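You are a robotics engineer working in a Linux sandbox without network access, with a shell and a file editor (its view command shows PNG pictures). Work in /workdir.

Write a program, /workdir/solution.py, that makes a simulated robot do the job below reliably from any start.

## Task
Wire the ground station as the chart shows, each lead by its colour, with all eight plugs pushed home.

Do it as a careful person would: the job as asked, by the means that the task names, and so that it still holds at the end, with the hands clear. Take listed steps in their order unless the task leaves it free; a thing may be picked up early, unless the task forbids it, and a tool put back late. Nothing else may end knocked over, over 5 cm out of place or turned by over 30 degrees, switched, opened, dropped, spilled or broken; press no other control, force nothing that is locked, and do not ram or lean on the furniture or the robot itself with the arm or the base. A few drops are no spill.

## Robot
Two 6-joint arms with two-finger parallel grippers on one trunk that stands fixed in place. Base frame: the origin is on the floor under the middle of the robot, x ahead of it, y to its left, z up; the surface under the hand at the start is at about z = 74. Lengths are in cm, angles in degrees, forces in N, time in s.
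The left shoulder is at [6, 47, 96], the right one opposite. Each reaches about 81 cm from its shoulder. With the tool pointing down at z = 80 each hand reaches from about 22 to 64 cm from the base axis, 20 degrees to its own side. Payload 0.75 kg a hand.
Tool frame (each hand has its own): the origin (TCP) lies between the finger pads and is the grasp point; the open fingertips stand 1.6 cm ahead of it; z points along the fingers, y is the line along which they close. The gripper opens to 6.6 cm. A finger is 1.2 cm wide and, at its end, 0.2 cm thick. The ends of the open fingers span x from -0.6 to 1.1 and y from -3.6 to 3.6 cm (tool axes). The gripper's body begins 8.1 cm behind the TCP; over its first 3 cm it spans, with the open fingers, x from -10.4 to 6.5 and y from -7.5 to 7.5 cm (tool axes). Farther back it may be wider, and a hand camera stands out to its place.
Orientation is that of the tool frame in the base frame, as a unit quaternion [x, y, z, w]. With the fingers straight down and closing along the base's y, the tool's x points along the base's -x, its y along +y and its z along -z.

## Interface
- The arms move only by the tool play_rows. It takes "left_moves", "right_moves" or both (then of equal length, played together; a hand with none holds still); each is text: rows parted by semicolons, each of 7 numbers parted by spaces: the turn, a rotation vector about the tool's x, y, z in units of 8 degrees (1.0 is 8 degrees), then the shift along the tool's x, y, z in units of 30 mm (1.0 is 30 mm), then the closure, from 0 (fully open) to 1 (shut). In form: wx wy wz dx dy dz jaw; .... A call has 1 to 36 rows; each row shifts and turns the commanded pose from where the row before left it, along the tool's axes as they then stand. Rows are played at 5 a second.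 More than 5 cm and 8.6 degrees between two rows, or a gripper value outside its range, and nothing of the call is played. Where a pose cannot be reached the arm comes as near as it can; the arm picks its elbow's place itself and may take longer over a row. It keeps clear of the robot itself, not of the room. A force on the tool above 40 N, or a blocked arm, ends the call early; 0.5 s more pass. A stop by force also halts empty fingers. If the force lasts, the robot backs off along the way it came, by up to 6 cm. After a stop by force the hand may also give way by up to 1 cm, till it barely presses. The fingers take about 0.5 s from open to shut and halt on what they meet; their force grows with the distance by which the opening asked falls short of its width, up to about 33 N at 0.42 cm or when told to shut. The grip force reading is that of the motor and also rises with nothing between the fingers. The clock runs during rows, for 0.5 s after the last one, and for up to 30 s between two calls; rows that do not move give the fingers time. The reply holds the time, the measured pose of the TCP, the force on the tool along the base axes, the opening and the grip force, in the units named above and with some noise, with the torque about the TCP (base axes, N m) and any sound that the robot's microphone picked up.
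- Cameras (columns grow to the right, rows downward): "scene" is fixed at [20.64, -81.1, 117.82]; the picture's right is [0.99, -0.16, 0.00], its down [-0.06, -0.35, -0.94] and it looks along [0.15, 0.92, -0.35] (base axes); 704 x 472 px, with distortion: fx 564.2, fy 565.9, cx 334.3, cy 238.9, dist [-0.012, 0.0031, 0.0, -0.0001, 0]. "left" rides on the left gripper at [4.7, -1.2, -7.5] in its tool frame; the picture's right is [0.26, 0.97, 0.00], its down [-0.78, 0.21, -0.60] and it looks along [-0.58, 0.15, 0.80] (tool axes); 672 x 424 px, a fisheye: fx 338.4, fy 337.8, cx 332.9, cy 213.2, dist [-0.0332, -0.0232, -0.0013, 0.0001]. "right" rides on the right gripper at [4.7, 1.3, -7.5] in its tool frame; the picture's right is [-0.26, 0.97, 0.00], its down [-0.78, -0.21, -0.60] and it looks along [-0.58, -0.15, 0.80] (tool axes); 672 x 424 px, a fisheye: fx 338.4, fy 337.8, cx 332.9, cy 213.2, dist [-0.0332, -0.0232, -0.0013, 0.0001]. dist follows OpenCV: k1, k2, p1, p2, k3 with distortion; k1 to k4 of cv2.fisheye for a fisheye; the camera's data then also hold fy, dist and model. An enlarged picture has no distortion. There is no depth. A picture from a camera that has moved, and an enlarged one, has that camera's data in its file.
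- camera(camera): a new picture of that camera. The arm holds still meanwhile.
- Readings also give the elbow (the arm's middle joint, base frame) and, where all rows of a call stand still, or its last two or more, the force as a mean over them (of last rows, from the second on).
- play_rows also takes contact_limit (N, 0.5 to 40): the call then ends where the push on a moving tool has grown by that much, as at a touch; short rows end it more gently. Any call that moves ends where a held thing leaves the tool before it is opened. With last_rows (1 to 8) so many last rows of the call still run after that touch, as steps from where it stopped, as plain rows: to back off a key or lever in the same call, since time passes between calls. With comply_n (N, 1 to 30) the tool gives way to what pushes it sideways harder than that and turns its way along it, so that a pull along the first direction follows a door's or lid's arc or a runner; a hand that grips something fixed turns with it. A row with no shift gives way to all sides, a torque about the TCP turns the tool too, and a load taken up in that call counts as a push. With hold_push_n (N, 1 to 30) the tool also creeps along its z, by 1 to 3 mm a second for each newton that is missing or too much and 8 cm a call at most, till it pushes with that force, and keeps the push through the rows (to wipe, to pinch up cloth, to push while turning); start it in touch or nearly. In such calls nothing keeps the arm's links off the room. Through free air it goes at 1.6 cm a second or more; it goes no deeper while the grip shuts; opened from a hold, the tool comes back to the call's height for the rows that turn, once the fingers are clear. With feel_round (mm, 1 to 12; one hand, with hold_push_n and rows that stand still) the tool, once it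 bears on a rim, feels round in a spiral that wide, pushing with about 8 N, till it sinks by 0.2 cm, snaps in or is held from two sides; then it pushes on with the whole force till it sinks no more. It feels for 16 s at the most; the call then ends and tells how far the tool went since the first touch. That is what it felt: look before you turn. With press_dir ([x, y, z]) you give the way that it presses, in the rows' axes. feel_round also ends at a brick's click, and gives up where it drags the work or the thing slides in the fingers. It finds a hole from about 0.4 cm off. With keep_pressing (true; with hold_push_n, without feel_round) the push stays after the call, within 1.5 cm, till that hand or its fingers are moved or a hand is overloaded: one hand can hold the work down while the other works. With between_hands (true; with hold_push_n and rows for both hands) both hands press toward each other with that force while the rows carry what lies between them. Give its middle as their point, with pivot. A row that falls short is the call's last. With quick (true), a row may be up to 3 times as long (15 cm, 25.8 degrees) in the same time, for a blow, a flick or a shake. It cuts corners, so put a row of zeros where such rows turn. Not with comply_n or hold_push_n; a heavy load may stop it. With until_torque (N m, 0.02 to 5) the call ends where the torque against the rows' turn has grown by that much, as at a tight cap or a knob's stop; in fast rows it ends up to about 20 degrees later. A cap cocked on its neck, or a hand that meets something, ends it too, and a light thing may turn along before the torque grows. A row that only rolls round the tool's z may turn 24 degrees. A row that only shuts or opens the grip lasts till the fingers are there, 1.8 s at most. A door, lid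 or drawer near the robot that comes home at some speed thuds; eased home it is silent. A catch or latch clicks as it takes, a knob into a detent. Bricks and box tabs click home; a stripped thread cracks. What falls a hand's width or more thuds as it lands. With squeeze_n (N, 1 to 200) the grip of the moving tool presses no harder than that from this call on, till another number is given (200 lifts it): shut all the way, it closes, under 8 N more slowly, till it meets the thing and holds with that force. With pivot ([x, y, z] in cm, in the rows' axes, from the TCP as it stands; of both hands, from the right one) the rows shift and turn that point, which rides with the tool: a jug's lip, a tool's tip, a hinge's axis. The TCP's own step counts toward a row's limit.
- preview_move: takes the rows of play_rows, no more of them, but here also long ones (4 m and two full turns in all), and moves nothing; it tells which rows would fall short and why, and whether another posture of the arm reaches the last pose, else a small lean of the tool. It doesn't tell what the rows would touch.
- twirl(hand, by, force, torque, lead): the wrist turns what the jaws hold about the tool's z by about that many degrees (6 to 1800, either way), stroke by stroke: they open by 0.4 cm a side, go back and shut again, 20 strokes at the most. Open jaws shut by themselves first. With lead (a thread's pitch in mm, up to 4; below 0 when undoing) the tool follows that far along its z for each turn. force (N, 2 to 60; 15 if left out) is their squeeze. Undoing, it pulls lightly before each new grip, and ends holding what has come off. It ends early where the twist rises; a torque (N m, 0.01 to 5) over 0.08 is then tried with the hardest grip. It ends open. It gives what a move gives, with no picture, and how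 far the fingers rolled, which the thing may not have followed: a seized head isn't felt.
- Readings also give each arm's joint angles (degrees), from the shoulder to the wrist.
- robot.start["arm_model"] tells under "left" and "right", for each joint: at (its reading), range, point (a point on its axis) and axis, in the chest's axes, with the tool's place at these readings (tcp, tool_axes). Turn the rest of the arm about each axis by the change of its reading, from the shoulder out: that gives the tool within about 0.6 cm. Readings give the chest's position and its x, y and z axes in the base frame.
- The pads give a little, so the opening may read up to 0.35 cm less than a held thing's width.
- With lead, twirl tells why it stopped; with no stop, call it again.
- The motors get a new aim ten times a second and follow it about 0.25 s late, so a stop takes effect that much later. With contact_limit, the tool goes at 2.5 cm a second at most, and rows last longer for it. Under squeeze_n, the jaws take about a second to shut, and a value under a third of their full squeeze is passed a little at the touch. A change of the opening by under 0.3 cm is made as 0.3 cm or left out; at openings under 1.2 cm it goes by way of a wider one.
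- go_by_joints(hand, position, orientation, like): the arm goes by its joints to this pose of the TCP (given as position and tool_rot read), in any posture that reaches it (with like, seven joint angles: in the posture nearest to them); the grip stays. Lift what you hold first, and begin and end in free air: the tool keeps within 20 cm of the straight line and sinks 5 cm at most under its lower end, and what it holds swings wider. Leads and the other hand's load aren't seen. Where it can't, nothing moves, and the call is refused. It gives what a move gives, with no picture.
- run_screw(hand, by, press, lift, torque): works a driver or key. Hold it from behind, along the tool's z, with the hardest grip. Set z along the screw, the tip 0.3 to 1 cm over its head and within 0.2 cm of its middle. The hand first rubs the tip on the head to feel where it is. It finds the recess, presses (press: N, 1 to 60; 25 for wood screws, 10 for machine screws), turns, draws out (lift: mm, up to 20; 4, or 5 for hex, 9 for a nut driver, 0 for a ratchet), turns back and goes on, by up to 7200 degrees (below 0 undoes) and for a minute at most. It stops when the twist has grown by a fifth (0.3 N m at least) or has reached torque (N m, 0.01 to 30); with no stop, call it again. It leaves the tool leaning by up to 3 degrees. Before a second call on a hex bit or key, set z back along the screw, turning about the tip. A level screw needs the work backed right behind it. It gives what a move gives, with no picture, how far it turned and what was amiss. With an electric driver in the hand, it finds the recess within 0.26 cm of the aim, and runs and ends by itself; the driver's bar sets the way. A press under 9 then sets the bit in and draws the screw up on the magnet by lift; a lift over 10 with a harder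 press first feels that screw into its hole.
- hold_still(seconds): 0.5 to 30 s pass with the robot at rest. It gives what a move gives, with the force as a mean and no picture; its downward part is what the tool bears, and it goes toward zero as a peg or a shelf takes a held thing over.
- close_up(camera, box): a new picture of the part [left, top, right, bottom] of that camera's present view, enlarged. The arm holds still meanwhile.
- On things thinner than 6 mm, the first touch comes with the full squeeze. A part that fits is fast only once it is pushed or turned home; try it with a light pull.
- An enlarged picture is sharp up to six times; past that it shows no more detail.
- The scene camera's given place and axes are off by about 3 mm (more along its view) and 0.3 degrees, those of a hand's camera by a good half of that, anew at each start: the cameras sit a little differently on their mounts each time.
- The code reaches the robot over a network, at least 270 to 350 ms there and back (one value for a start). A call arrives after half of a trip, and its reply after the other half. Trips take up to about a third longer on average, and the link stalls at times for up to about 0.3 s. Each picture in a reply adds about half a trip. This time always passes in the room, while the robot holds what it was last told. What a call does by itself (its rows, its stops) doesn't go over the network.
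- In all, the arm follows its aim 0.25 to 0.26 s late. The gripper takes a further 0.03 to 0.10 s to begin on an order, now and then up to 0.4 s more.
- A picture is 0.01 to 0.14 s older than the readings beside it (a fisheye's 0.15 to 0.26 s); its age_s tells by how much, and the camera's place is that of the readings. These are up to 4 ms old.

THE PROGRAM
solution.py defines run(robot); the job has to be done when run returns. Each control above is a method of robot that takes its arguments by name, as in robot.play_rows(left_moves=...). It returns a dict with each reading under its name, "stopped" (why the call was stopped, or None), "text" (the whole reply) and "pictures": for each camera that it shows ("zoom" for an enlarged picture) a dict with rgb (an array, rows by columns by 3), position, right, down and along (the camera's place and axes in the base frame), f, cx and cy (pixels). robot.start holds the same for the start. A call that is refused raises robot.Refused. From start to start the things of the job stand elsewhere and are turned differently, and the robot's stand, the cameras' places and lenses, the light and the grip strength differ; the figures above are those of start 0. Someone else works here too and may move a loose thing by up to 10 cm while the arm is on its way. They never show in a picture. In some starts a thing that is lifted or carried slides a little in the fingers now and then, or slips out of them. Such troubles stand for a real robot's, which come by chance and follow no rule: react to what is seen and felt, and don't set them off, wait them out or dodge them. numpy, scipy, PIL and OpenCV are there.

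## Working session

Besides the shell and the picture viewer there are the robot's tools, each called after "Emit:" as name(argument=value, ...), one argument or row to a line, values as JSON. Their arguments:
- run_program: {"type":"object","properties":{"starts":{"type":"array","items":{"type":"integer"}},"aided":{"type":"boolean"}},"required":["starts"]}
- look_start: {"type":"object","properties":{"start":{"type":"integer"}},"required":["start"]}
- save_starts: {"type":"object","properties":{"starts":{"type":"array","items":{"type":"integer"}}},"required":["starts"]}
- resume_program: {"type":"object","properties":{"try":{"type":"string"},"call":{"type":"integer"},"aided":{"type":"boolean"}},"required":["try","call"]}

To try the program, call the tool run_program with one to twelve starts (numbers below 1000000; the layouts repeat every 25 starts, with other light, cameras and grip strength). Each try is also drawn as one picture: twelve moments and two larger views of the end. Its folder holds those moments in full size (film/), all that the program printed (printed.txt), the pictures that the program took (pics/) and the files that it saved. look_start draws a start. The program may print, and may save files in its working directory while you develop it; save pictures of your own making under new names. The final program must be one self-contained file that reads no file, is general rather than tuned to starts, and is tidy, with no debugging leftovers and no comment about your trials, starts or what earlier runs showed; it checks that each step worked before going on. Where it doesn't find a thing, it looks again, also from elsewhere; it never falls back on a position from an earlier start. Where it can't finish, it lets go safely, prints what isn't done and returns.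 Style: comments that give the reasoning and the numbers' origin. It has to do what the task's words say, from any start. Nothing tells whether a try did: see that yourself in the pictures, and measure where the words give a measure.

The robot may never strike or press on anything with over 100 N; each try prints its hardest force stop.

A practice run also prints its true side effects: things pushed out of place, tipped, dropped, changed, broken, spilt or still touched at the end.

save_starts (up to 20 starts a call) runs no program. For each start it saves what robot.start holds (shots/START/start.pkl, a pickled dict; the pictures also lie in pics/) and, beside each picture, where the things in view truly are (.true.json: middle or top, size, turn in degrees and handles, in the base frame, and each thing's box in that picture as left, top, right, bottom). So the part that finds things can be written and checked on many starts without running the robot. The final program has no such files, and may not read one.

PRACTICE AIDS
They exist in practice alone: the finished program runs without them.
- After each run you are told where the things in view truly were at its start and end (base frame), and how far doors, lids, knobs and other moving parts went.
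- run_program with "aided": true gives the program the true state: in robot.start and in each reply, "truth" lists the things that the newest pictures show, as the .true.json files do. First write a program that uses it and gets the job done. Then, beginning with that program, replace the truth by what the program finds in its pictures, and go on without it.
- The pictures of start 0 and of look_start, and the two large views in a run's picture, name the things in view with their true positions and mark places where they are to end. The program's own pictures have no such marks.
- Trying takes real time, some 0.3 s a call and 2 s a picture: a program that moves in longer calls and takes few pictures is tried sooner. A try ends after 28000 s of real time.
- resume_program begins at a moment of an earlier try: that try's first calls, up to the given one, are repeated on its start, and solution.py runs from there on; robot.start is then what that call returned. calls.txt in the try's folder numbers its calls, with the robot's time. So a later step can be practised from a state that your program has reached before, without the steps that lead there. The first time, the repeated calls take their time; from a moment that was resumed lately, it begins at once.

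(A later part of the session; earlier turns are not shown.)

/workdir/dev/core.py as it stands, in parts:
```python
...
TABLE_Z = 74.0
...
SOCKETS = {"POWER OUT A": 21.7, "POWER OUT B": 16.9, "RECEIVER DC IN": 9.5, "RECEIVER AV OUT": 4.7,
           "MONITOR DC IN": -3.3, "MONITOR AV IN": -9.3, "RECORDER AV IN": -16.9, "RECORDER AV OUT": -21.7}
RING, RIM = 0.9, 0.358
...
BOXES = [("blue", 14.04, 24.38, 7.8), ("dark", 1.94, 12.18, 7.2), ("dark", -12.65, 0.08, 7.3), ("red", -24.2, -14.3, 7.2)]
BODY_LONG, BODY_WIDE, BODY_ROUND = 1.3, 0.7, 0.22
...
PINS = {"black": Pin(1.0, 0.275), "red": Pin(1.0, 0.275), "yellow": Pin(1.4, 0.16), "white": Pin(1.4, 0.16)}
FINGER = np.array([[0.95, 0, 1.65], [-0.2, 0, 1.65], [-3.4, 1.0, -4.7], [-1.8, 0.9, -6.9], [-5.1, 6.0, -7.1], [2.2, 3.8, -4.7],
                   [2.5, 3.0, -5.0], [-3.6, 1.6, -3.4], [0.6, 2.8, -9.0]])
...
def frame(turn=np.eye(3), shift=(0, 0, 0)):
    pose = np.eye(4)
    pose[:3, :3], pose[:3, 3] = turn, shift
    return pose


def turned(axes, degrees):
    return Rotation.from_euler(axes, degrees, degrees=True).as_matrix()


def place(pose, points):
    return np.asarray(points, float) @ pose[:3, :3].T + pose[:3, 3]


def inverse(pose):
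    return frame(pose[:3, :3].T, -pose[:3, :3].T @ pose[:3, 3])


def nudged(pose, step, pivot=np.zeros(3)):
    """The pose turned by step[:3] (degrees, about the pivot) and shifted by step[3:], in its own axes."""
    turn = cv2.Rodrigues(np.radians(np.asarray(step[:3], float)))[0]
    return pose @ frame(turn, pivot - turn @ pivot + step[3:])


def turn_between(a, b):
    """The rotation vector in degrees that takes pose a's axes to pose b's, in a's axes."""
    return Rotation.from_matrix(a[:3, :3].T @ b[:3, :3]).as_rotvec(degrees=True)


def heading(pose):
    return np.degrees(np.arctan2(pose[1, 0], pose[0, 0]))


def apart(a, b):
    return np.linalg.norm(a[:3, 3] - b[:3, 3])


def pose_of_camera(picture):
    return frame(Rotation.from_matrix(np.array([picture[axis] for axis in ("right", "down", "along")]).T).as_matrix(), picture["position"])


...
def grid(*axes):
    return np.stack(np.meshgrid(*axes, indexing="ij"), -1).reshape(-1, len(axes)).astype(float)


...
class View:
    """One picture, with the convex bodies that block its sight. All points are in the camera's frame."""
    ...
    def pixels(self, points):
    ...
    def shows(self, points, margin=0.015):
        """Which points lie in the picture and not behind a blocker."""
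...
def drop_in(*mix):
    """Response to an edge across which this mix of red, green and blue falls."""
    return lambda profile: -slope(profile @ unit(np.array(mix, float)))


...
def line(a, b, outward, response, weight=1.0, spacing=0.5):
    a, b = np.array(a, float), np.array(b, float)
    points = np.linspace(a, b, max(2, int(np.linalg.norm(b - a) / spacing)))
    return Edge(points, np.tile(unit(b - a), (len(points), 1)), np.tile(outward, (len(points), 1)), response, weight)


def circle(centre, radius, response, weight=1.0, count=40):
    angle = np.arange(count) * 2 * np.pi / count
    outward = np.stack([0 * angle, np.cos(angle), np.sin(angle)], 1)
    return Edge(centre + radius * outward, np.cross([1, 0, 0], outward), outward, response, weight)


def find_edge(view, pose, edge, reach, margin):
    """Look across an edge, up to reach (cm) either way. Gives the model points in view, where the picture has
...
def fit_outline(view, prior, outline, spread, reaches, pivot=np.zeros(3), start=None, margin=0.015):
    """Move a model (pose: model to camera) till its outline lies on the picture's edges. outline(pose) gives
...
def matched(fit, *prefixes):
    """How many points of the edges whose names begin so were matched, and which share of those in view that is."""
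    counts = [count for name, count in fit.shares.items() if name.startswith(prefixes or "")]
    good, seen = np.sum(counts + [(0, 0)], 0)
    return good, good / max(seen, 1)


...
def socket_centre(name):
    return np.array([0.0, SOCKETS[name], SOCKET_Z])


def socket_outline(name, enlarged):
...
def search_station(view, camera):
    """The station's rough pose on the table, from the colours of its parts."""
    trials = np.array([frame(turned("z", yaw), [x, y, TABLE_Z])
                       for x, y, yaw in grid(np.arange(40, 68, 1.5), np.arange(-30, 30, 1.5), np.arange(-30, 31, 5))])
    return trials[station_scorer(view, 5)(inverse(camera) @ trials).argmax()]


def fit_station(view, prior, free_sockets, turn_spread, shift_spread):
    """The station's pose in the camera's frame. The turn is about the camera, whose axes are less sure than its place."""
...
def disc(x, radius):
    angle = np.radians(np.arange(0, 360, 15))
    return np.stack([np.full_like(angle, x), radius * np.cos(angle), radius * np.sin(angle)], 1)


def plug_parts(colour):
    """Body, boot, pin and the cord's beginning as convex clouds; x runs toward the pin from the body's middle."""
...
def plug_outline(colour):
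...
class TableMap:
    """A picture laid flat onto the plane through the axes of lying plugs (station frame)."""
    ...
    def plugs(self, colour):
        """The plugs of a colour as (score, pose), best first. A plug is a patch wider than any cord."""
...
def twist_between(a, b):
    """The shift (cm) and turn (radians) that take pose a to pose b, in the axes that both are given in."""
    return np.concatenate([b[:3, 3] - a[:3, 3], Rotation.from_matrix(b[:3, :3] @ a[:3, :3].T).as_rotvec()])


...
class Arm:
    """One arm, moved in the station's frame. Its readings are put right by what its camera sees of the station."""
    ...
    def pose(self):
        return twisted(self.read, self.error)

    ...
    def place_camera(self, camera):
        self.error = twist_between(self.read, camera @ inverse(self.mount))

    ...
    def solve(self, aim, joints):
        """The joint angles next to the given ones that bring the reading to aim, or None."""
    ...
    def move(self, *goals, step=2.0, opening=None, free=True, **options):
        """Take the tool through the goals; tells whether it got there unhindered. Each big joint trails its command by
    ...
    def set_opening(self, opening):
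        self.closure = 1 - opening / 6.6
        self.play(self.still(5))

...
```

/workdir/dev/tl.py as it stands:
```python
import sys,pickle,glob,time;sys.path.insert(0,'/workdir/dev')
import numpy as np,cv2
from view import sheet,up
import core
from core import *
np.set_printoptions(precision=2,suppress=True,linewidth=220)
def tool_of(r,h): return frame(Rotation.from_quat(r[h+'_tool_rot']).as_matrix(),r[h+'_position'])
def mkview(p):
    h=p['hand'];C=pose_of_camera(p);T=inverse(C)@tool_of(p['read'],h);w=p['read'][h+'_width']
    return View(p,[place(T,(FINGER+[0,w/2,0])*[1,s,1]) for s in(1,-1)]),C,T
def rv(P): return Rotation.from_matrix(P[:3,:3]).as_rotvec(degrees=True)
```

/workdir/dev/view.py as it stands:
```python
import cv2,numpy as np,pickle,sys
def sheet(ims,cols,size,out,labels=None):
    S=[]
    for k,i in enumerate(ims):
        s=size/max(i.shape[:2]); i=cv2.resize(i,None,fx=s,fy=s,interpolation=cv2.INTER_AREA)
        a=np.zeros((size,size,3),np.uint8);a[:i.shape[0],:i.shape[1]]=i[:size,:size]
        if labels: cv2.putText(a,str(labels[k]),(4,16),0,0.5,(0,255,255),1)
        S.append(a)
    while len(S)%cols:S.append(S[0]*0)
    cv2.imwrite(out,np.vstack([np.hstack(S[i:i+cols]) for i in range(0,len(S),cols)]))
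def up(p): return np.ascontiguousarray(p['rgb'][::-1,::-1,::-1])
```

```bash
cd /workdir && cp dev/core.py dev/part1.py && cat > dev/part2.py <<'E'


# ---------------------------------------------------------------- the job
WIRING = {"black": ("POWER OUT A", "MONITOR DC IN"), "red": ("POWER OUT B", "RECEIVER DC IN"),
          "yellow": ("RECEIVER AV OUT", "RECORDER AV IN"), "white": ("MONITOR AV IN", "RECORDER AV OUT")}
COLOUR_OF = {socket: colour for colour, sockets in WIRING.items() for socket in sockets}
SURE = 0.68
REACH = 58.5
Grasp = namedtuple("Grasp", "arm tilt")


class Failed(Exception):
    """A step did not work; the hand may still hold a plug."""


def shifted(pose, x=0.0, y=0.0, z=0.0):
    return frame(pose[:3, :3], pose[:3, 3] + [x, y, z])


def backed(pose, distance):
    return pose @ frame(shift=[0, 0, -distance])


def pointing(tilt):
    return turned("y", 180 - tilt)


def hand_on_plug(tilt):
    """The tool's pose in the frame of a lying plug, with the fingertips on the table beside its middle."""
    return frame(pointing(tilt), [-0.1, 0, -BODY_WIDE - (pointing(tilt) @ FINGER[0])[2]])


def in_socket(socket, gap=0.0, roll=0.0):
    """A plug's pose on a socket's axis, with this gap between its body and the face."""
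    return frame(turned("x", roll), socket_centre(socket) - [BODY_LONG + gap, 0, 0])


def plug_cloud(colour, pose):
    return [place(pose, cloud[::3]) for cloud in plug_parts(colour).values()]


class Job:
    def __init__(self, robot):
        self.robot = robot
        station = self.find_station()
        self.arms = [Arm(robot, side, station) for side in ("right", "left")]
        self.working = None
        self.loose = {colour: [] for colour in WIRING}
        self.seated = {}

    def find_station(self):
        picture = self.robot.start["pictures"]["scene"]
        view, camera = View(picture), pose_of_camera(picture)
        fit = fit_station(view, inverse(camera) @ search_station(view, camera), SOCKETS, 0.4, [2, 2, 0.4])
        station = camera @ fit.pose
        return frame(turned("z", heading(station)), [*station[:2, 3], TABLE_Z])

    def park(self, arm):
        if arm.pose[2, 3] < 15:
            arm.move(shifted(arm.pose, x=-3, z=16 - arm.pose[2, 3]))
        arm.move(arm.base @ frame(pointing(0), [30, 36 * arm.sign, TABLE_Z + 26]), step=2.8)

    def use(self, arm):
        if arm is not self.working:
            self.park(self.arms[self.arms[0] is arm])
            self.working = arm

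    def seated_bodies(self):
        return [body for socket, pose in self.seated.items() for body in plug_cloud(COLOUR_OF[socket], pose)]

    def orient(self, arm, blockers=(), doubt=2.0):
        """Take a whole picture and put the arm's readings right by the station in it."""
        view = arm.look([*self.seated_bodies(), *blockers])
        fit = fit_station(view, inverse(arm.camera), SOCKETS, doubt, 0.35 * doubt)
        rings, board = matched(fit, "ring"), matched(fit, "board")
        note("orient", np.round([*rings, *board], 2), np.round(twist_between(arm.camera, inverse(fit.pose)) * [1, 1, 1, 57, 57, 57], 2))
        if rings[0] >= 25 and rings[1] > 0.7 and board[0] >= 12:
            arm.place_camera(inverse(fit.pose))
        return view

    def spot_plugs(self, arm, view):
        """Bring the list of loose plugs up to date with what this view shows of the table."""
        table = TableMap(view, arm.camera, (-30, -40), (4, 38))
        for colour, known in self.loose.items():
            found = [pose for score, pose in table.plugs(colour) if score > SURE]
            unseen = [pose for pose in known if all(apart(pose, other) > 2.5 for other in found)
                      and not view.shows(place(inverse(arm.camera) @ pose, grid([-3.5, 2], [-1.3, 1.3], [0]))).all()]
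            self.loose[colour] = (found + unseen)[:sum(socket not in self.seated for socket in WIRING[colour])]
        note("loose", {c: [np.round([*p[:2, 3], heading(p)], 1).tolist() for p in v] for c, v in self.loose.items()})

    def survey(self, arm, x, y):
        self.use(arm)
        arm.move(frame(pointing(0), [x, y, 22]), step=2.8, opening=6.6)
        self.spot_plugs(arm, self.orient(arm, doubt=3.0))

    def reaches(self, arm, pose):
        wrist, shoulder = place(pose, [0, 0, -20]), place(arm.chest, arm.model["point"][1])
        return np.linalg.norm(wrist - shoulder) < REACH

    def roll_for(self, arm, socket, tool_on_plug):
        return next((roll for roll in -arm.sign * np.arange(0, 26, 2.5) if self.reaches(arm, in_socket(socket, 0, roll) @ tool_on_plug)), None)

    def fit_plug(self, arm, colour, prior, spread, reaches, also=np.zeros((0, 3))):
        view = arm.look(close_on=np.vstack([*plug_cloud(colour, prior)[:3], also]))
        fit = fit_outline(view, inverse(arm.camera) @ prior, plug_outline(colour), spread, reaches, margin=None)
        note("plug", fit.shares, np.round(fit_outline.last[-1], 2))
        return view, fit

    def pick(self, arm, colour, plug, tilt):
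        self.use(arm)
        grip = hand_on_plug(tilt)
        arm.move(backed(plug @ grip, 7), opening=4.0)
        self.spot_plugs(arm, self.orient(arm))
        if not self.loose[colour]:
            raise Failed("the plug is gone")
        plug = min(self.loose[colour], key=lambda pose: apart(pose, plug))
        arm.move(backed(plug @ grip, 3), step=1.2, opening=3.0)
        plug = arm.camera @ self.fit_plug(arm, colour, plug, [2, 2, 4, 0.5, 0.5, 0.4], (0.5, 0.3, 0.2, 0.1, 0.06))[1].pose
        level = frame(turned("z", heading(plug)), plug[:3, 3])
        arm.move(backed(level @ grip, 1), shifted(level @ grip, z=-0.15), step=0.6, free=False)
        note("down", np.round(arm.force, 1), np.round((inverse(level @ grip) @ arm.pose)[:3, 3], 2))
        plug = arm.camera @ self.fit_plug(arm, colour, plug, [2, 2, 2, 0.3, 0.3, 0.3], (0.3, 0.2, 0.1, 0.05))[1].pose
        held = inverse(arm.pose) @ plug
        note("before", np.round((held @ grip)[:3, 3], 2), np.round(turn_between(inverse(grip), held), 1))
        arm.set_opening(0)
        note("width", arm.opening)
        if not 1.1 < arm.opening < 1.5:
            raise Failed("the fingers did not close on the plug alone")
        self.loose[colour] = [pose for pose in self.loose[colour] if apart(pose, plug) > 2]
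        pitch = turn_between(inverse(grip), held)[1]
        held = frame(grip[:3, :3].T @ turned("y", pitch), held[:3, 3] * [1, 0, 1])
        arm.move(shifted(arm.pose, z=2), shifted(arm.pose, x=min(0, -7 - plug[0, 3]), z=6.5), step=1.0)
        fit = self.fit_plug(arm, colour, arm.pose @ held, [1.5, 1.5, 1.5, 0.1, 0.2, 0.1], (0.25, 0.15, 0.08, 0.05))[1]
        held = arm.mount @ fit.pose
        note("held", np.round((held @ grip)[:3, 3], 2), np.round(turn_between(inverse(grip), held), 1))
        return held

    def sight_socket(self, arm, colour, socket, held):
        """From one enlarged picture, the plug's pose in the hand and the hand's place before the socket."""
        ring = disc(0, RING) + socket_centre(socket)
        view, fit = self.fit_plug(arm, colour, arm.pose @ held, [0.7, 0.7, 0.7, 0.05, 0.05, 0.05], (0.12, 0.06, 0.04), ring)
        view.blockers += plug_cloud(colour, fit.pose)
        edges = socket_outline(socket, True)
        mouth = fit_outline(view, inverse(arm.camera), lambda _: edges, [0.01] * 3 + [0.3] * 3, (0.4, 0.25, 0.12, 0.06, 0.04), socket_centre(socket), margin=0.006)
        note("mouth", mouth.shares, np.round(fit_outline.last[-1][3:], 2))
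        if matched(mouth)[0] >= 8 and matched(mouth)[1] > 0.6:
            arm.place_camera(inverse(mouth.pose))
        return arm.mount @ fit.pose

    def insert(self, arm, colour, socket, held):
        pin = PINS[colour].length
        roll = self.roll_for(arm, socket, inverse(held))

        def at(gap):
            return in_socket(socket, gap, roll) @ inverse(held)

        def tip():
            return place(arm.pose @ held, [BODY_LONG + pin, 0, 0]) - socket_centre(socket)

        arm.move(shifted(at(pin + 3.5), z=3), shifted(at(pin + 3.5)), at(pin + 2.5), step=1.5)
        self.orient(arm, plug_cloud(colour, arm.pose @ held))
        arm.move(at(pin + 1.0), step=0.6)
        held = self.sight_socket(arm, colour, socket, held)
        note("tip", np.round(tip(), 2), np.round(turn_between(in_socket(socket, 0, roll), arm.pose @ held), 1))
        for _ in range(3):
            arm.move(at(pin + 0.3), step=0.4)
            note("near", np.round(tip(), 2), np.round(arm.force, 1))
            if np.linalg.norm(tip()[1:]) < 0.08:
                break
            arm.move(at(pin + 1.2), step=0.6)
        held = self.sight_socket(arm, colour, socket, held)
        note("tip", np.round(tip(), 2))
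        for gap in (pin - 0.3, pin - 0.8, -0.1, -0.6, -1.2):
            arm.move(at(gap), step=0.25, free=False)
            note("push", gap, np.round(tip(), 2), np.round(arm.force, 1), arm.reply["stopped"], [l for l in arm.reply["text"].splitlines() if "sound" in l or "click" in l])
            if arm.reply["stopped"]:
                break
        held = self.sight_socket(arm, colour, socket, held)
        note("tip", np.round(tip(), 2))
        arm.move(arm.pose, step=0.3, free=False)
        arm.set_opening(2.4)
        arm.move(backed(arm.pose, 3), shifted(backed(arm.pose, 7)), step=1.0)
        self.seated[socket] = in_socket(socket, 0, roll)
        self.fit_plug(arm, colour, self.seated[socket], [2, 2, 2, 0.3, 0.3, 0.3], (0.3, 0.2, 0.1, 0.05))

    def run(self):
        right, left = self.arms
        self.survey(left, -10, 16)
        self.survey(right, -10, -14)
        for colour in ("white", "red"):
            for socket in WIRING[colour]:
                side = np.sign(SOCKETS[socket] - np.mean([SOCKETS[name] for name in WIRING[colour]]))
                plug = max(self.loose[colour], key=lambda pose: side * pose[1, 3])
                arm = right if colour == "white" else left
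                note("=====", colour, socket, arm.side, "call", CALLS[0])
                self.insert(arm, colour, socket, self.pick(arm, colour, plug, 25))
                self.survey(arm, -10, plug[1, 3])


def run(robot):
    Job(robot).run()
E
cat > dev/dbg.py <<'E'
"""Development wrapper: logs views and fits of core."""
import sys,os,pickle,builtins,traceback
import numpy as np,cv2
np.set_printoptions(precision=2,suppress=True,linewidth=250)
def load():
    src=''.join(open('/workdir/dev/'+f).read() for f in('part1.py','part2.py'))
    open('/workdir/dev/core.py','w').write(src) if os.access('/workdir/dev/core.py',os.W_OK) else None
    import types
    m=types.ModuleType('core');m.CALLS=[0];m.note=lambda *a:None
    import linecache;linecache.cache['core']=(len(src),None,src.splitlines(True),'core')
    exec(compile(src,'core','exec'),m.__dict__);return m
def overlay(v,lasts):
    im=np.clip(v.rgb[...,::-1],0,255).astype(np.uint8).copy()
    for f,m,c,px,*_ in lasts:
        for b,g in zip(px,m):cv2.circle(im,tuple((b*16).astype(int)),16,(0,255,0) if g else (255,0,255),-1,cv2.LINE_AA,4)
    return np.ascontiguousarray(im[::-1,::-1])
class Spy:
    def __init__(s,robot,m,log):s.r=robot;s.m=m;s.start=robot.start;s.Refused=robot.Refused;s.log=log;s.t=0;s.pic=None
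    def __getattr__(s,n):
        f=getattr(s.r,n)
        def g(**k):
            r=f(**k);s.m.CALLS[0]+=1;s.t=r.get('t',s.t)
            if r.get('pictures'):s.pic=list(r['pictures'].values())[0];s.truth=r.get('truth')
            if r.get('stopped'):s.m.note('STOP',r['stopped'])
            return r
        return g
def run(robot,entry=None,keep=True):
    m=load();log=[];spy=Spy(robot,m,log);out=open('log.txt','w');os.makedirs('ov',exist_ok=True);os.makedirs('raw',exist_ok=True)
    def note(*a):print(f'[{m.CALLS[0]}]',*a,file=out,flush=True)
    m.note=note
    look=m.Arm.look;fo=m.fit_outline
    def look2(arm,*a,**k):
        v=look(arm,*a,**k);v.n=m.CALLS[0];v.lasts=[]
        cv2.imwrite(f'ov/{v.n:03d}.jpg',overlay(v,[]))
        if keep:
            p=dict(spy.pic);p['rgb']=cv2.imencode('.jpg',p['rgb'],[1,97,cv2.IMWRITE_JPEG_SAMPLING_FACTOR,cv2.IMWRITE_JPEG_SAMPLING_FACTOR_444])[1]
            v.rec=dict(pic=p,blockers=list(v.blockers),camera=arm.camera,pose=arm.pose,read=arm.read,base=arm.base,side=arm.side,opening=arm.opening,truth=spy.truth,fits=[])
            pickle.dump(v.rec,open(f'raw/{v.n:03d}.pkl','wb'))
        return v
    def fo2(view,prior,outline,spread,reaches,*a,**k):
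        fo2.last=(np.zeros((0,2)),[],[],[],[],np.zeros(6))
        r=fo(view,prior,outline,spread,reaches,*a,**k)
        if hasattr(view,'n'):
            view.lasts.append(fo2.last);cv2.imwrite(f'ov/{view.n:03d}.jpg',overlay(view,view.lasts))
            if keep:
                view.rec['fits'].append(dict(prior=prior,pose=r.pose,shares=r.shares,spread=spread,reaches=reaches,caller=sys._getframe(1).f_code.co_name,colour=sys._getframe(1).f_locals.get('colour')));pickle.dump(view.rec,open(f'raw/{view.n:03d}.pkl','wb'))
        return r
    m.Arm.look=look2;m.fit_outline=fo2
    try:(entry or (lambda m,r:m.run(r)))(m,spy)
    except Exception:
        note(traceback.format_exc());print(traceback.format_exc()[-600:])
E
cat > solution.py <<'E'
import sys; sys.path.insert(0,'/workdir/dev')
import dbg
def run(robot): dbg.run(robot)
E
cat > dev/ov.py <<'E'
import sys,glob,os;sys.path.insert(0,'/workdir/dev')
from view import *
d=glob.glob('/workdir/runs/'+sys.argv[1]+'*')[0];lo,hi=int(sys.argv[2]),int(sys.argv[3]);size=int(sys.argv[4]) if len(sys.argv)>4 else 330
fs=[f for f in sorted(glob.glob(d+'/ov/*.jpg')) if lo<=int(os.path.basename(f)[:-4])<=hi]
sheet([cv2.imread(f) for f in fs],min(len(fs),max(1,1400//size)),size,'/workdir/pics/a.png',[os.path.basename(f)[:-4] for f in fs])
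E
```

```text
(no output)
```

Emit:
run_program(
  starts=[0],
  aided=true,
)

```text
start 0: the program ran to its end; ended at 251 s after 135 calls; force stops 0; side effects: none; picture: runs/008_start0/film.png
truly, at the start (base frame, cm): power lead middle [30.9, -4.9, 74.3]; power plug middle [40.1, 2.8, 74.7], turned -68.0 degrees; power plug middle [42.8, -3.8, 74.7], turned -68.0 degrees; power lead middle [34.1, 20.7, 74.3]; power plug middle [45.6, 24.3, 74.7], turned -90.0 degrees; power plug middle [45.5, 17.1, 74.7], turned -90.0 degrees; video lead middle [34.8, -17.4, 74.3]; video plug middle [45.4, -11.1, 74.7], turned -76.0 degrees; video plug middle [47.1, -18.1, 74.7], turned -76.0 degrees; video lead middle [27.2, -22.3, 74.4]; video plug middle [39.5, -22.4, 74.7], turned -107.0 degrees; video plug middle [37.4, -29.3, 74.7], turned -107.0 degrees; propeller carton middle [42.0, 36.0, 74.9], turned -6.0 degrees; wiring chart middle [72.3, 5.7, 87.3], turned -84.0 degrees
truly, at the end (base frame, cm): power lead middle [36.9, 7.0, 74.3]; power plug middle [48.3, 10.1, 75.0], turned -92.0 degrees; power plug middle [48.3, 2.6, 75.1], turned -95.0 degrees; power lead middle [34.1, 20.7, 74.3]; power plug middle [45.6, 24.3, 74.7], turned -90.0 degrees; power plug middle [45.5, 17.1, 74.7], turned -90.0 degrees; video lead middle [35.2, -18.0, 74.3]; video plug middle [45.4, -11.1, 74.7], turned -76.0 degrees; video plug middle [47.3, -18.0, 74.7], turned -73.0 degrees; video lead middle [37.3, -19.2, 75.3]; video plug middle [49.5, -14.6, 78.4], turned -90.0 degrees; video plug middle [48.0, -26.1, 74.9], turned -100.0 degrees; wiring chart middle [72.3, 5.7, 87.3], turned -84.0 degrees; propeller carton middle [42.0, 36.0,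 74.9], turned -6.0 degrees
truly, parts that move: brown pizza-style box right side turns from 90 (shut) to 0 (open) degrees: 0 at the start, 0 to 0 on the way, 0 at the end; brown pizza-style box right front ear turns from 90 (shut) to 0 (open) degrees: -0 at the start, -0 to -0 on the way, -0 at the end; brown pizza-style box wall top turns from 90 (shut) to 0 (open) degrees: -0 at the start, -0 to -0 on the way, -0 at the end; brown pizza-style box right back ear turns from 90 (shut) to 0 (open) degrees: 0 at the start, 0 to 0 on the way, 0 at the end
```

```bash
cd /workdir && cut -c1-220 $(ls -d runs/* | tail -1)/log.txt
```

```text
[3] orient [153.     0.96  77.     0.93] [ 1.19 -0.43 -0.13  3.11 -0.06  2.83]
[3] loose {'black': [[-5.1, 22.4, 0.0], [-5.2, 29.6, -3.0]], 'red': [[-7.8, 1.4, 21.0]], 'yellow': [[-5.6, -5.7, 15.0]], 'white': []}
[6] orient [150.     1.    70.     0.97] [ 1.66 -0.52  0.36  0.59  4.39  0.92]
[6] loose {'black': [[-5.1, 22.4, 0.0], [-5.2, 29.6, -3.0]], 'red': [[-7.8, 1.5, 24.0], [-10.6, 8.2, 24.0]], 'yellow': [[-3.9, -12.9, 12.0], [-5.6, -5.7, 15.0]], 'white': [[-11.3, -17.0, -18.0]]}
[6] ===== white MONITOR AV IN right call 6
[8] orient [59.    0.95 43.    0.93] [-0.51  0.02 -1.93 -1.89 -6.19 -2.22]
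[8] loose {'black': [[-5.1, 22.4, 0.0], [-5.2, 29.6, -3.0]], 'red': [[-7.8, 1.5, 24.0], [-10.6, 8.2, 24.0]], 'yellow': [[-6.1, -6.2, 15.0], [-3.9, -12.9, 12.0]], 'white': [[-11.8, -16.6, -18.0], [-13.9, -22.9, -21.0]]}
[10] plug {'body': (109, 109), 'boot': (17, 17), 'pin': (18, 22)} [ 0.86 -2.43  0.06  0.75 -0.18 -0.79]
[11] down [-4.1 -3.6  4.7] [0.14 0.05 0.09]
[12] plug {'body': (107, 107), 'boot': (17, 17), 'pin': (14, 15)} [ 0.04 -0.03  0.02 -0.26 -0.02 -0.11]
[12] before [ 0.19 -0.09 -0.1 ] [ 1.2 -2.7 -0.3]
[13] width 1.29
[15] plug {'body': (70, 108), 'boot': (18, 18), 'pin': (16, 19)} [-1.59 -2.12 -1.16  0.03  0.25  0.18]
[15] held [ 0.14  0.29 -0.27] [-1.6 -4.8 -1.2]
[17] orient [61.    1.   47.    0.92] [0.28 0.04 0.96 0.73 3.74 1.18]
[19] plug {'body': (72, 108), 'boot': (18, 18), 'pin': (15, 19)} [-0.14 -0.15  0.11  0.   -0.   -0.01]
[19] mouth {'ring MONITOR AV IN': (24, 24)} [-0.05  0.14  0.03]
[19] tip [-1.   -0.02 -0.1 ] [-0.1  0.5  0.7]
[20] near [-0.22 -0.15 -0.01] [-6.5 -5.6  3.1]
[22] near [-0.32  0.15  0.03] [-7.9 -5.6  2. ]
[24] near [-0.25  0.15  0.17] [-7.2 -5.9  2.9]
[26] plug {'body': (75, 107), 'boot': (17, 17), 'pin': (11, 20)} [ 0.45 -0.24  0.31  0.01 -0.   -0.01]
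[26] mouth {'ring MONITOR AV IN': (23, 23)} [ 0.02  0.   -0.02]
[26] tip [-1.28 -0.07 -0.11]
[27] push 1.0999999999999999 [ 0.22 -0.02  0.05] [-8.7 -5.9  1.9] None []
[28] push 0.5999999999999999 [ 0.34 -0.    0.04] [-13.8  -9.8   5.8] None []
[29] push -0.1 [ 0.86 -0.06  0.01] [-16.2 -11.2   7.7] None []
[30] push -0.6 [ 1.01 -0.03 -0.01] [-21.3 -13.3  11.5] None []
[31] push -1.2 [ 1.52 -0.05 -0.08] [-21.4 -13.8  10.2] None []
[32] plug {'body': (74, 108), 'boot': (17, 17), 'pin': (0, 20)} [ 0.89 -1.07 -0.48 -0.04 -0.    0.04]
[32] mouth {'ring MONITOR AV IN': (8, 12)} [ 0.06 -0.08  0.03]
[32] tip [ 1.42 -0.   -0.02]
[36] plug {'body': (107, 108), 'boot': (20, 20), 'pin': (0, 27)} [ 1.1   0.98 -0.58  0.01  0.05  0.06]
[38] orient [150.     0.97  82.     0.98] [0.69 0.03 0.82 0.98 2.54 1.06]
[38] loose {'black': [[-5.1, 22.4, 0.0], [-5.2, 29.6, -3.0]], 'red': [[-7.9, 1.5, 24.0], [-10.6, 8.2, 24.0]], 'yellow': [[-4.0, -12.9, 15.0], [-5.7, -5.9, 15.0]], 'white': [[-13.3, -23.8, -33.0]]}
[38] ===== white RECORDER AV OUT right call 38
[40] orient [ 0.    0.   19.    0.86] [ 0.27 -0.    0.22 -0.47 -1.04  0.21]
[40] loose {'black': [[-5.1, 22.4, 0.0], [-5.2, 29.6, -3.0]], 'red': [[-7.9, 1.5, 24.0], [-10.6, 8.2, 24.0]], 'yellow': [[-4.8, -11.9, 15.0], [-5.7, -5.9, 15.0]], 'white': [[-13.5, -22.9, -33.0]]}
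[42] plug {'body': (107, 107), 'boot': (14, 14), 'pin': (16, 18)} [-0.48  4.09  1.72  0.32 -0.05 -0.1 ]
[43] down [-5.8 -3.7  7.4] [0.03 0.04 0.05]
[44] plug {'body': (108, 109), 'boot': (12, 12), 'pin': (6, 6)} [-0.06  0.59 -0.18  0.08 -0.06  0.12]
[44] before [-0.25 -0.09 -0.07] [-0.6  4.6  0.1]
[45] width 1.29
[47] plug {'body': (54, 108), 'boot': (12, 12), 'pin': (3, 6)} [-0.58 -0.21  1.04  0.01  0.24 -0.01]
[47] held [-0.25  0.25 -0.06] [-0.5  4.4  1.1]
[49] orient [18.    0.75 27.    0.84] [ 0.13 -0.21 -1.46 -1.73 -6.49 -2.13]
[51] plug {'body': (77, 110), 'boot': (10, 12), 'pin': (2, 6)} [ 0.03 -0.3  -0.47 -0.02 -0.    0.  ]
[51] mouth {'ring RECORDER AV OUT': (10, 10)} [-0.31  0.77  0.01]
[51] tip [-0.84 -0.72 -0.17] [-0.2 -0.4 -0.3]
[52] near [-0.27 -0.1   0.01] [-5.2 -5.3  1.9]
[54] near [-0.42  0.09 -0.07] [-5.2 -3.7  2. ]
[56] near [-0.35  0.16 -0.1 ] [-5.9 -4.   2.1]
[58] plug {'body': (78, 109), 'boot': (9, 12), 'pin': (2, 6)} [ 0.13 -0.05 -0.26 -0.01  0.    0.01]
[58] mouth {'ring RECORDER AV OUT': (14, 14)} [-0.4   0.1   0.15]
[58] tip [-0.89 -0.3   0.  ]
[59] push 1.0999999999999999 [ 0.3   0.3  -0.18] [-7.1 -4.   2.8] None []
[60] push 0.5999999999999999 [ 0.33  0.3  -0.41] [-11.5  -3.1   3.4] None []
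[61] push -0.1 [ 0.39  0.44 -0.8 ] [-19.   -6.5   7.2] None []
[62] push -0.6 [ 0.46  0.54 -1.08] [-22.6  -6.8  11.7] None []
[63] push -1.2 [ 0.51  0.66 -1.43] [-30.3  -6.9  10.4] None []
[64] plug {'body': (77, 108), 'boot': (10, 12), 'pin': (3, 6)} [ 0.12 -0.35 -0.87  0.01 -0.01 -0.  ]
[64] mouth {'ring RECORDER AV OUT': (27, 35)} [ 0.37 -0.19  0.12]
[64] tip [ 0.15  0.8  -1.54]
[68] plug {'body': (8, 108), 'boot': (0, 14), 'pin': (4, 21)} [ 2.15 -1.37 -3.91 -0.14 -0.03 -0.23]
[70] orient [96.  1. 62.  1.] [-0.22  0.64  0.21  0.31  0.28  0.03]
[70] loose {'black': [[-5.1, 22.4, 0.0], [-5.2, 29.6, -3.0]], 'red': [[-7.9, 1.4, 24.0], [-10.6, 8.2, 24.0]], 'yellow': [[-5.6, -6.0, 15.0], [-4.8, -11.9, 15.0]], 'white': []}
[70] ===== red POWER OUT B left call 70
[73] orient [95.    0.91 47.    1.  ] [-1.12  0.02 -1.09 -2.36 -5.09 -0.92]
[73] loose {'black': [[-5.1, 22.4, 0.0], [-5.2, 29.6, -3.0]], 'red': [[-11.1, 7.7, 24.0], [-8.3, 1.5, 21.0]], 'yellow': [[-5.9, -5.5, 9.0], [-4.8, -11.9, 15.0]], 'white': []}
[75] plug {'body': (84, 106), 'boot': (18, 18), 'pin': (3, 15)} [-1.4  -1.88 -1.5   0.79 -0.02 -0.76]
[76] down [-6.8 10.7  3.7] [0.08 0.09 0.11]
[77] plug {'body': (78, 105), 'boot': (17, 17), 'pin': (0, 8)} [ 0.28 -0.51  0.04 -0.15  0.07 -0.04]
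[77] before [ 0.12  0.01 -0.14] [-1.7 -2.6 -0.5]
[78] width 1.29
[80] plug {'body': (75, 105), 'boot': (18, 18), 'pin': (1, 10)} [-1.64 -0.93 -0.1   0.02 -0.06  0.01]
[80] held [ 0.11 -0.02 -0.15] [-1.6 -3.5 -0.1]
[82] orient [51.    1.   40.    0.95] [ 0.3   0.12  0.72  0.86  3.37 -0.51]
[84] plug {'body': (72, 105), 'boot': (17, 17), 'pin': (0, 10)} [ 0.06 -0.07  0.03 -0.01 -0.    0.02]
[84] mouth {'ring POWER OUT B': (26, 26), 'rim POWER OUT B': (39, 40)} [-0.08  0.07  0.04]
[84] tip [-1.06 -0.18 -0.07] [ 0.1  0.3 -0.7]
[85] near [-0.2  -0.05  0.08] [-7.7  8.1  2.1]
[87] near [-0.36 -0.19  0.18] [-8.3  8.1  1.7]
[89] near [-0.45 -0.25  0.15] [-7.9  6.7  2.4]
[91] plug {'body': (75, 105), 'boot': (17, 17), 'pin': (0, 10)} [ 0.09 -0.01 -0.11  0.   -0.   -0.  ]
[91] mouth {'ring POWER OUT B': (20, 20), 'rim POWER OUT B': (40, 40)} [-0.    0.04 -0.02]
[91] tip [-1.09  0.12 -0.04]
[92] push 0.7 [ 0.14 -0.28  0.07] [-9.5  7.3  2.2] None []
[93] push 0.19999999999999996 [ 0.22 -0.51 -0.11] [-13.    8.4   3.2] None []
[94] push -0.1 [ 0.23 -0.69 -0.22] [-13.7  10.6   2.2] None []
[95] push -0.6 [ 0.26 -0.91 -0.31] [-15.7   8.8   2.9] None []
[96] push -1.2 [ 0.28 -1.27 -0.65] [-20.6  12.9   4.3] None []
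[97] plug {'body': (82, 105), 'boot': (17, 17), 'pin': (0, 13)} [ 0.08 -0.06 -0.08 -0.   -0.    0.  ]
[97] mouth {'ring POWER OUT B': (13, 14), 'rim POWER OUT B': (16, 18)} [-0.02 -0.13  0.04]
[97] tip [ 0.31 -1.15 -0.69]
[101] plug {'body': (0, 104), 'boot': (0, 20), 'pin': (2, 20)} [-0.    0.21  0.   -0.13 -0.   -0.12]
[103] orient [119.     0.99  64.     0.88] [ 0.77 -0.03  0.26  1.16  1.52  1.99]
[103] loose {'black': [[-5.1, 29.3, -3.0], [-5.1, 22.2, -3.0]], 'red': [[-7.2, 2.0, -24.0]], 'yellow': [[-5.6, -5.8, 15.0], [-3.7, -12.7, 15.0]], 'white': []}
[103] ===== red RECEIVER DC IN left call 103
[105] orient [98.   1.  52.   0.9] [-0.85 -0.04 -0.77 -1.69 -2.58 -1.72]
[105] loose {'black': [[-5.1, 29.3, -3.0], [-5.1, 22.2, -3.0]], 'red': [[-7.4, 2.1, -24.0]], 'yellow': [[-5.6, -5.8, 15.0], [-3.7, -12.7, 15.0]], 'white': []}
[107] plug {'body': (93, 106), 'boot': (18, 18), 'pin': (4, 16)} [ 0.51 -1.31  0.22  0.45  0.08 -0.54]
[108] down [-9.  12.7  4.2] [-0.03 -0.13  0.17]
[109] plug {'body': (82, 106), 'boot': (16, 16), 'pin': (0, 8)} [-0.22  0.1  -0.15 -0.11 -0.02  0.  ]
[109] before [ 0.15  0.1  -0.23] [ 0.3 -1.2 -0.5]
[110] width 1.29
[112] plug {'body': (79, 105), 'boot': (16, 16), 'pin': (0, 8)} [ 0.19 -0.3  -1.38  0.01 -0.06 -0.04]
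[112] held [ 0.16 -0.06 -0.19] [ 0.2 -1.5 -1.4]
[114] orient [40.    1.   62.    0.89] [-0.07  0.16  0.26  0.15 -0.3  -0.05]
[116] plug {'body': (77, 105), 'boot': (16, 16), 'pin': (0, 8)} [-0.23 -0.01  0.17  0.   -0.    0.  ]
[116] mouth {'rim RECEIVER DC IN': (38, 38)} [-0.07  0.12 -0.01]
[116] tip [-1.04 -0.11 -0.01] [-0.2  0.1  0.2]
[117] near [-0.25 -0.09  0.01] [-9.5 10.4  2.2]
[119] near [-0.36 -0.21  0.27] [-9.6 10.3  1.7]
[121] near [-0.33 -0.22  0.28] [-6.4  7.7  2.1]
[123] plug {'body': (72, 105), 'boot': (18, 18), 'pin': (0, 8)} [-0.17 -0.11  0.33 -0.    0.    0.  ]
[123] mouth {'rim RECEIVER DC IN': (39, 40)} [-0.04 -0.    0.03]
[123] tip [-1.11  0.2  -0.31]
[124] push 0.7 [ 0.11 -0.24  0.21] [-10.5  11.7   1.2] None []
[125] push 0.19999999999999996 [ 0.13 -0.49  0.15] [-12.9  12.5   3.1] None []
[126] push -0.1 [ 0.14 -0.67  0.06] [-15.3  12.7   3.2] None []
[127] push -0.6 [ 0.16 -0.93 -0.13] [-17.   12.4   3.5] None []
[128] push -1.2 [ 0.16 -1.32 -0.33] [-20.3  16.2   3.5] None []
[129] plug {'body': (79, 105), 'boot': (18, 18), 'pin': (0, 8)} [-0.46  0.04  0.21 -0.   -0.01 -0.  ]
[129] mouth {'rim RECEIVER DC IN': (14, 15)} [-0.04 -0.07  0.04]
[129] tip [ 0.2  -1.25 -0.37]
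[133] plug {'body': (0, 104), 'boot': (0, 17), 'pin': (3, 18)} [-0.    0.03 -0.04 -0.   -0.02 -0.01]
[135] orient [99.    0.95 73.    0.85] [ 0.56 -0.1   0.48  0.92  2.36  2.16]
[135] loose {'black': [[-5.2, 29.5, 0.0], [-5.2, 22.3, 0.0]], 'red': [], 'yellow': [[-3.7, -12.8, 12.0], [-5.5, -5.8, 15.0]], 'white': []}
```

```bash
cd /workdir && python dev/ov.py 008 8 68 280
```

```text
(no output)
```

View /workdir/pics/a.png

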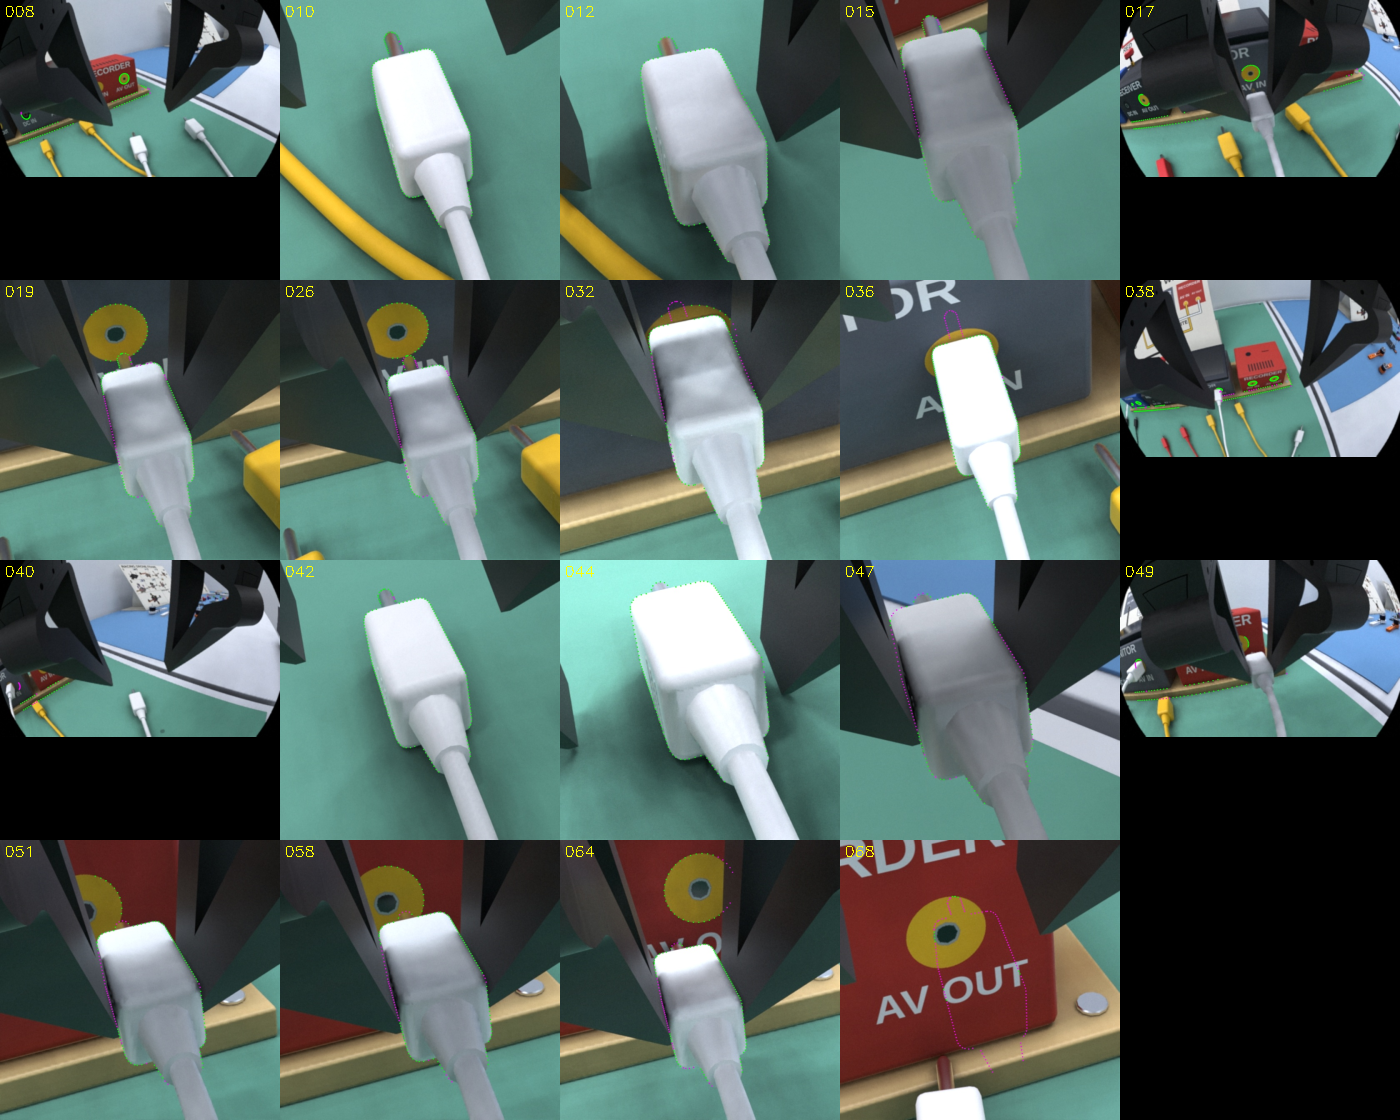

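```bash
cd /workdir && cat >> dev/tl.py <<'E'
def rawview(f):
    r=pickle.load(open(f,'rb'));p=dict(r['pic']);p['rgb']=cv2.imdecode(p['rgb'],1);v=View(p);v.blockers=r['blockers'];return v,r
from dbg import overlay
E
cat > dev/t_ba.py <<'E'
from tl import *
from scipy.optimize import least_squares
from scipy.sparse import lil_matrix
core.SOCKET_Z=4.45;core.BOARD_Z=1.15
ST=pickle.load(open('dev/stations.pkl','rb'));V=[]
for d in sorted(glob.glob('runs/006_start*')):
    s=int(d.split('start')[1]);S=frame(turned('z',heading(ST[s])),[*ST[s][:2,3],74])
    for p in pickle.load(open(d+'/log.pkl','rb')):
        if p['tag']!='finger': v,C,T=mkview(p);V.append([v,inverse(C)@S])
for p in pickle.load(open('runs/005_start0/log.pkl','rb')):
    if p['rgb'].shape[0]==424: v,C,T=mkview(p);V.append([v,inverse(C)@frame(shift=[50.5,-5.3,74])])
for f in sorted(glob.glob('runs/008_start0/raw/*')):
    v,r=rawview(f)
    if v.fisheye is not None:V.append([v,inverse(r['camera'])])
for k in V:k[1]=fit_station(k[0],k[1],SOCKETS,3,1).pose
x=np.array([-0.8,0.0,0.05,1.15,26.6,-26.1,1.15,0.9,0.9]+list(SOCKETS.values())[1:7]+[4.45]*7)
names=list(SOCKETS)
def outline(x):
    wood=drop_in(1,-.5,-.5)
    e={"board front":line([x[0],-25.5,x[1]],[x[0],25.5,x[1]],[-1,0,-1],wood),"board left":line([0,x[4],x[6]],[4,x[4],x[6]],[0,1,0],wood),"board right":line([0,x[5],x[6]],[4,x[5],x[6]],[0,-1,0],wood)}
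    for i,(_,lo,hi,_) in enumerate(BOXES):e[f'box {i}']=line([x[2],lo+.5,x[3]],[x[2],hi-.5,x[3]],[-1,0,-1],drop_in(0,-1,0),.5)
    ys=[21.7,*x[9:15],-21.7];zs=[4.45,*x[15:22]]
    for n,y,z in zip(names,ys,zs):
        if 'AV' in n:e['ring '+n]=circle(np.array([0,y,z]),x[7],drop_in(.3,1,-1),2)
        elif 'REC' not in n:e['ring '+n]=circle(np.array([0,y,z]),x[8],drop_in(0,-.5,-1),2)
    return e
for reach in(0.5,0.3,0.2,0.15):
    E=outline(x);obs=[]
    for k in V:
        f=fit_outline(k[0],k[1],lambda _:E,[2,2,2,.5,.5,.5],(reach,),inverse(k[1])[:3,3]);k[1]=f.pose
        if matched(f,'ring')[0]<50:continue
        o=[]
        for n,e in E.items():
            r=find_edge(k[0],k[1],e,reach,0.02)
            if r is None:continue
            idx=np.array([np.abs(e.points-p).sum(1).argmin() for p in r[0]]);g=r[4]>0.6
            o.append((n,idx[g],r[1][g],r[2][g]))
        obs.append((k,o))
    n=len(x)
    def res(z):
        E=outline(z[:n]);out=[]
        for j,(k,o) in enumerate(obs):
            P=nudged(k[1],z[n+6*j:n+6*j+6])
            pts=np.vstack([E[a].points[i] for a,i,_,_ in o]);out.append(((k[0].pixels(place(P,pts))-np.vstack([a[2] for a in o]))*np.vstack([a[3] for a in o])).sum(1))
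        return np.concatenate(out+[(z[:n]-x)/0.5])
    cnt=[sum(len(a[1]) for a in o) for k,o in obs];sp=lil_matrix((sum(cnt)+n,n+6*len(obs)),dtype=int);sp[:,:n]=1;a=0
    for j,c in enumerate(cnt):sp[a:a+c,n+6*j:n+6*j+6]=1;a+=c
    from scipy.optimize._numdiff import approx_derivative,group_columns
    z=np.concatenate([x,np.zeros(6*len(obs))]);sp=sp.tocsr();gr=group_columns(sp)
    for it in range(6):
        r=res(z);J=approx_derivative(res,z,method='2-point',abs_step=1e-3,sparsity=(sp,gr));w=1/(1+(r/0.5)**2)
        JW=J.T.multiply(w).tocsr();z=z-np.linalg.solve((JW@J).toarray()+1e-4*np.eye(len(z)),JW@r)
    x=z[:n]
    for j,(k,o) in enumerate(obs):k[1]=nudged(k[1],z[n+6*j:n+6*j+6])
    print(len(obs),np.round(x,3).tolist(),np.median(np.abs(r)))
E
time python dev/t_ba.py
```

```text
44 [-0.398, 0.046, 0.199, 1.031, 26.836, -26.147, 0.942, 0.889, 0.884, 16.874, 9.5, 4.632, -3.375, -9.363, -16.926, 4.45, 4.45, 4.459, 4.442, 4.456, 4.45, 4.444] 0.10563724643870356
44 [-0.384, 0.034, 0.211, 1.022, 26.85, -26.146, 0.983, 0.889, 0.885, 16.872, 9.5, 4.629, -3.377, -9.365, -16.928, 4.451, 4.45, 4.461, 4.443, 4.458, 4.452, 4.444] 0.10057815222106337
44 [-0.383, 0.034, 0.212, 1.022, 26.848, -26.146, 0.986, 0.889, 0.885, 16.873, 9.5, 4.631, -3.375, -9.364, -16.927, 4.451, 4.45, 4.462, 4.444, 4.458, 4.453, 4.446] 0.10170602222071358
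44 [-0.383, 0.034, 0.212, 1.023, 26.849, -26.145, 0.986, 0.889, 0.885, 16.873, 9.5, 4.63, -3.376, -9.364, -16.927, 4.451, 4.45, 4.462, 4.444, 4.458, 4.452, 4.445] 0.1019047714457199
real	0m16.759s
user	0m16.328s
sys	0m0.344s
```

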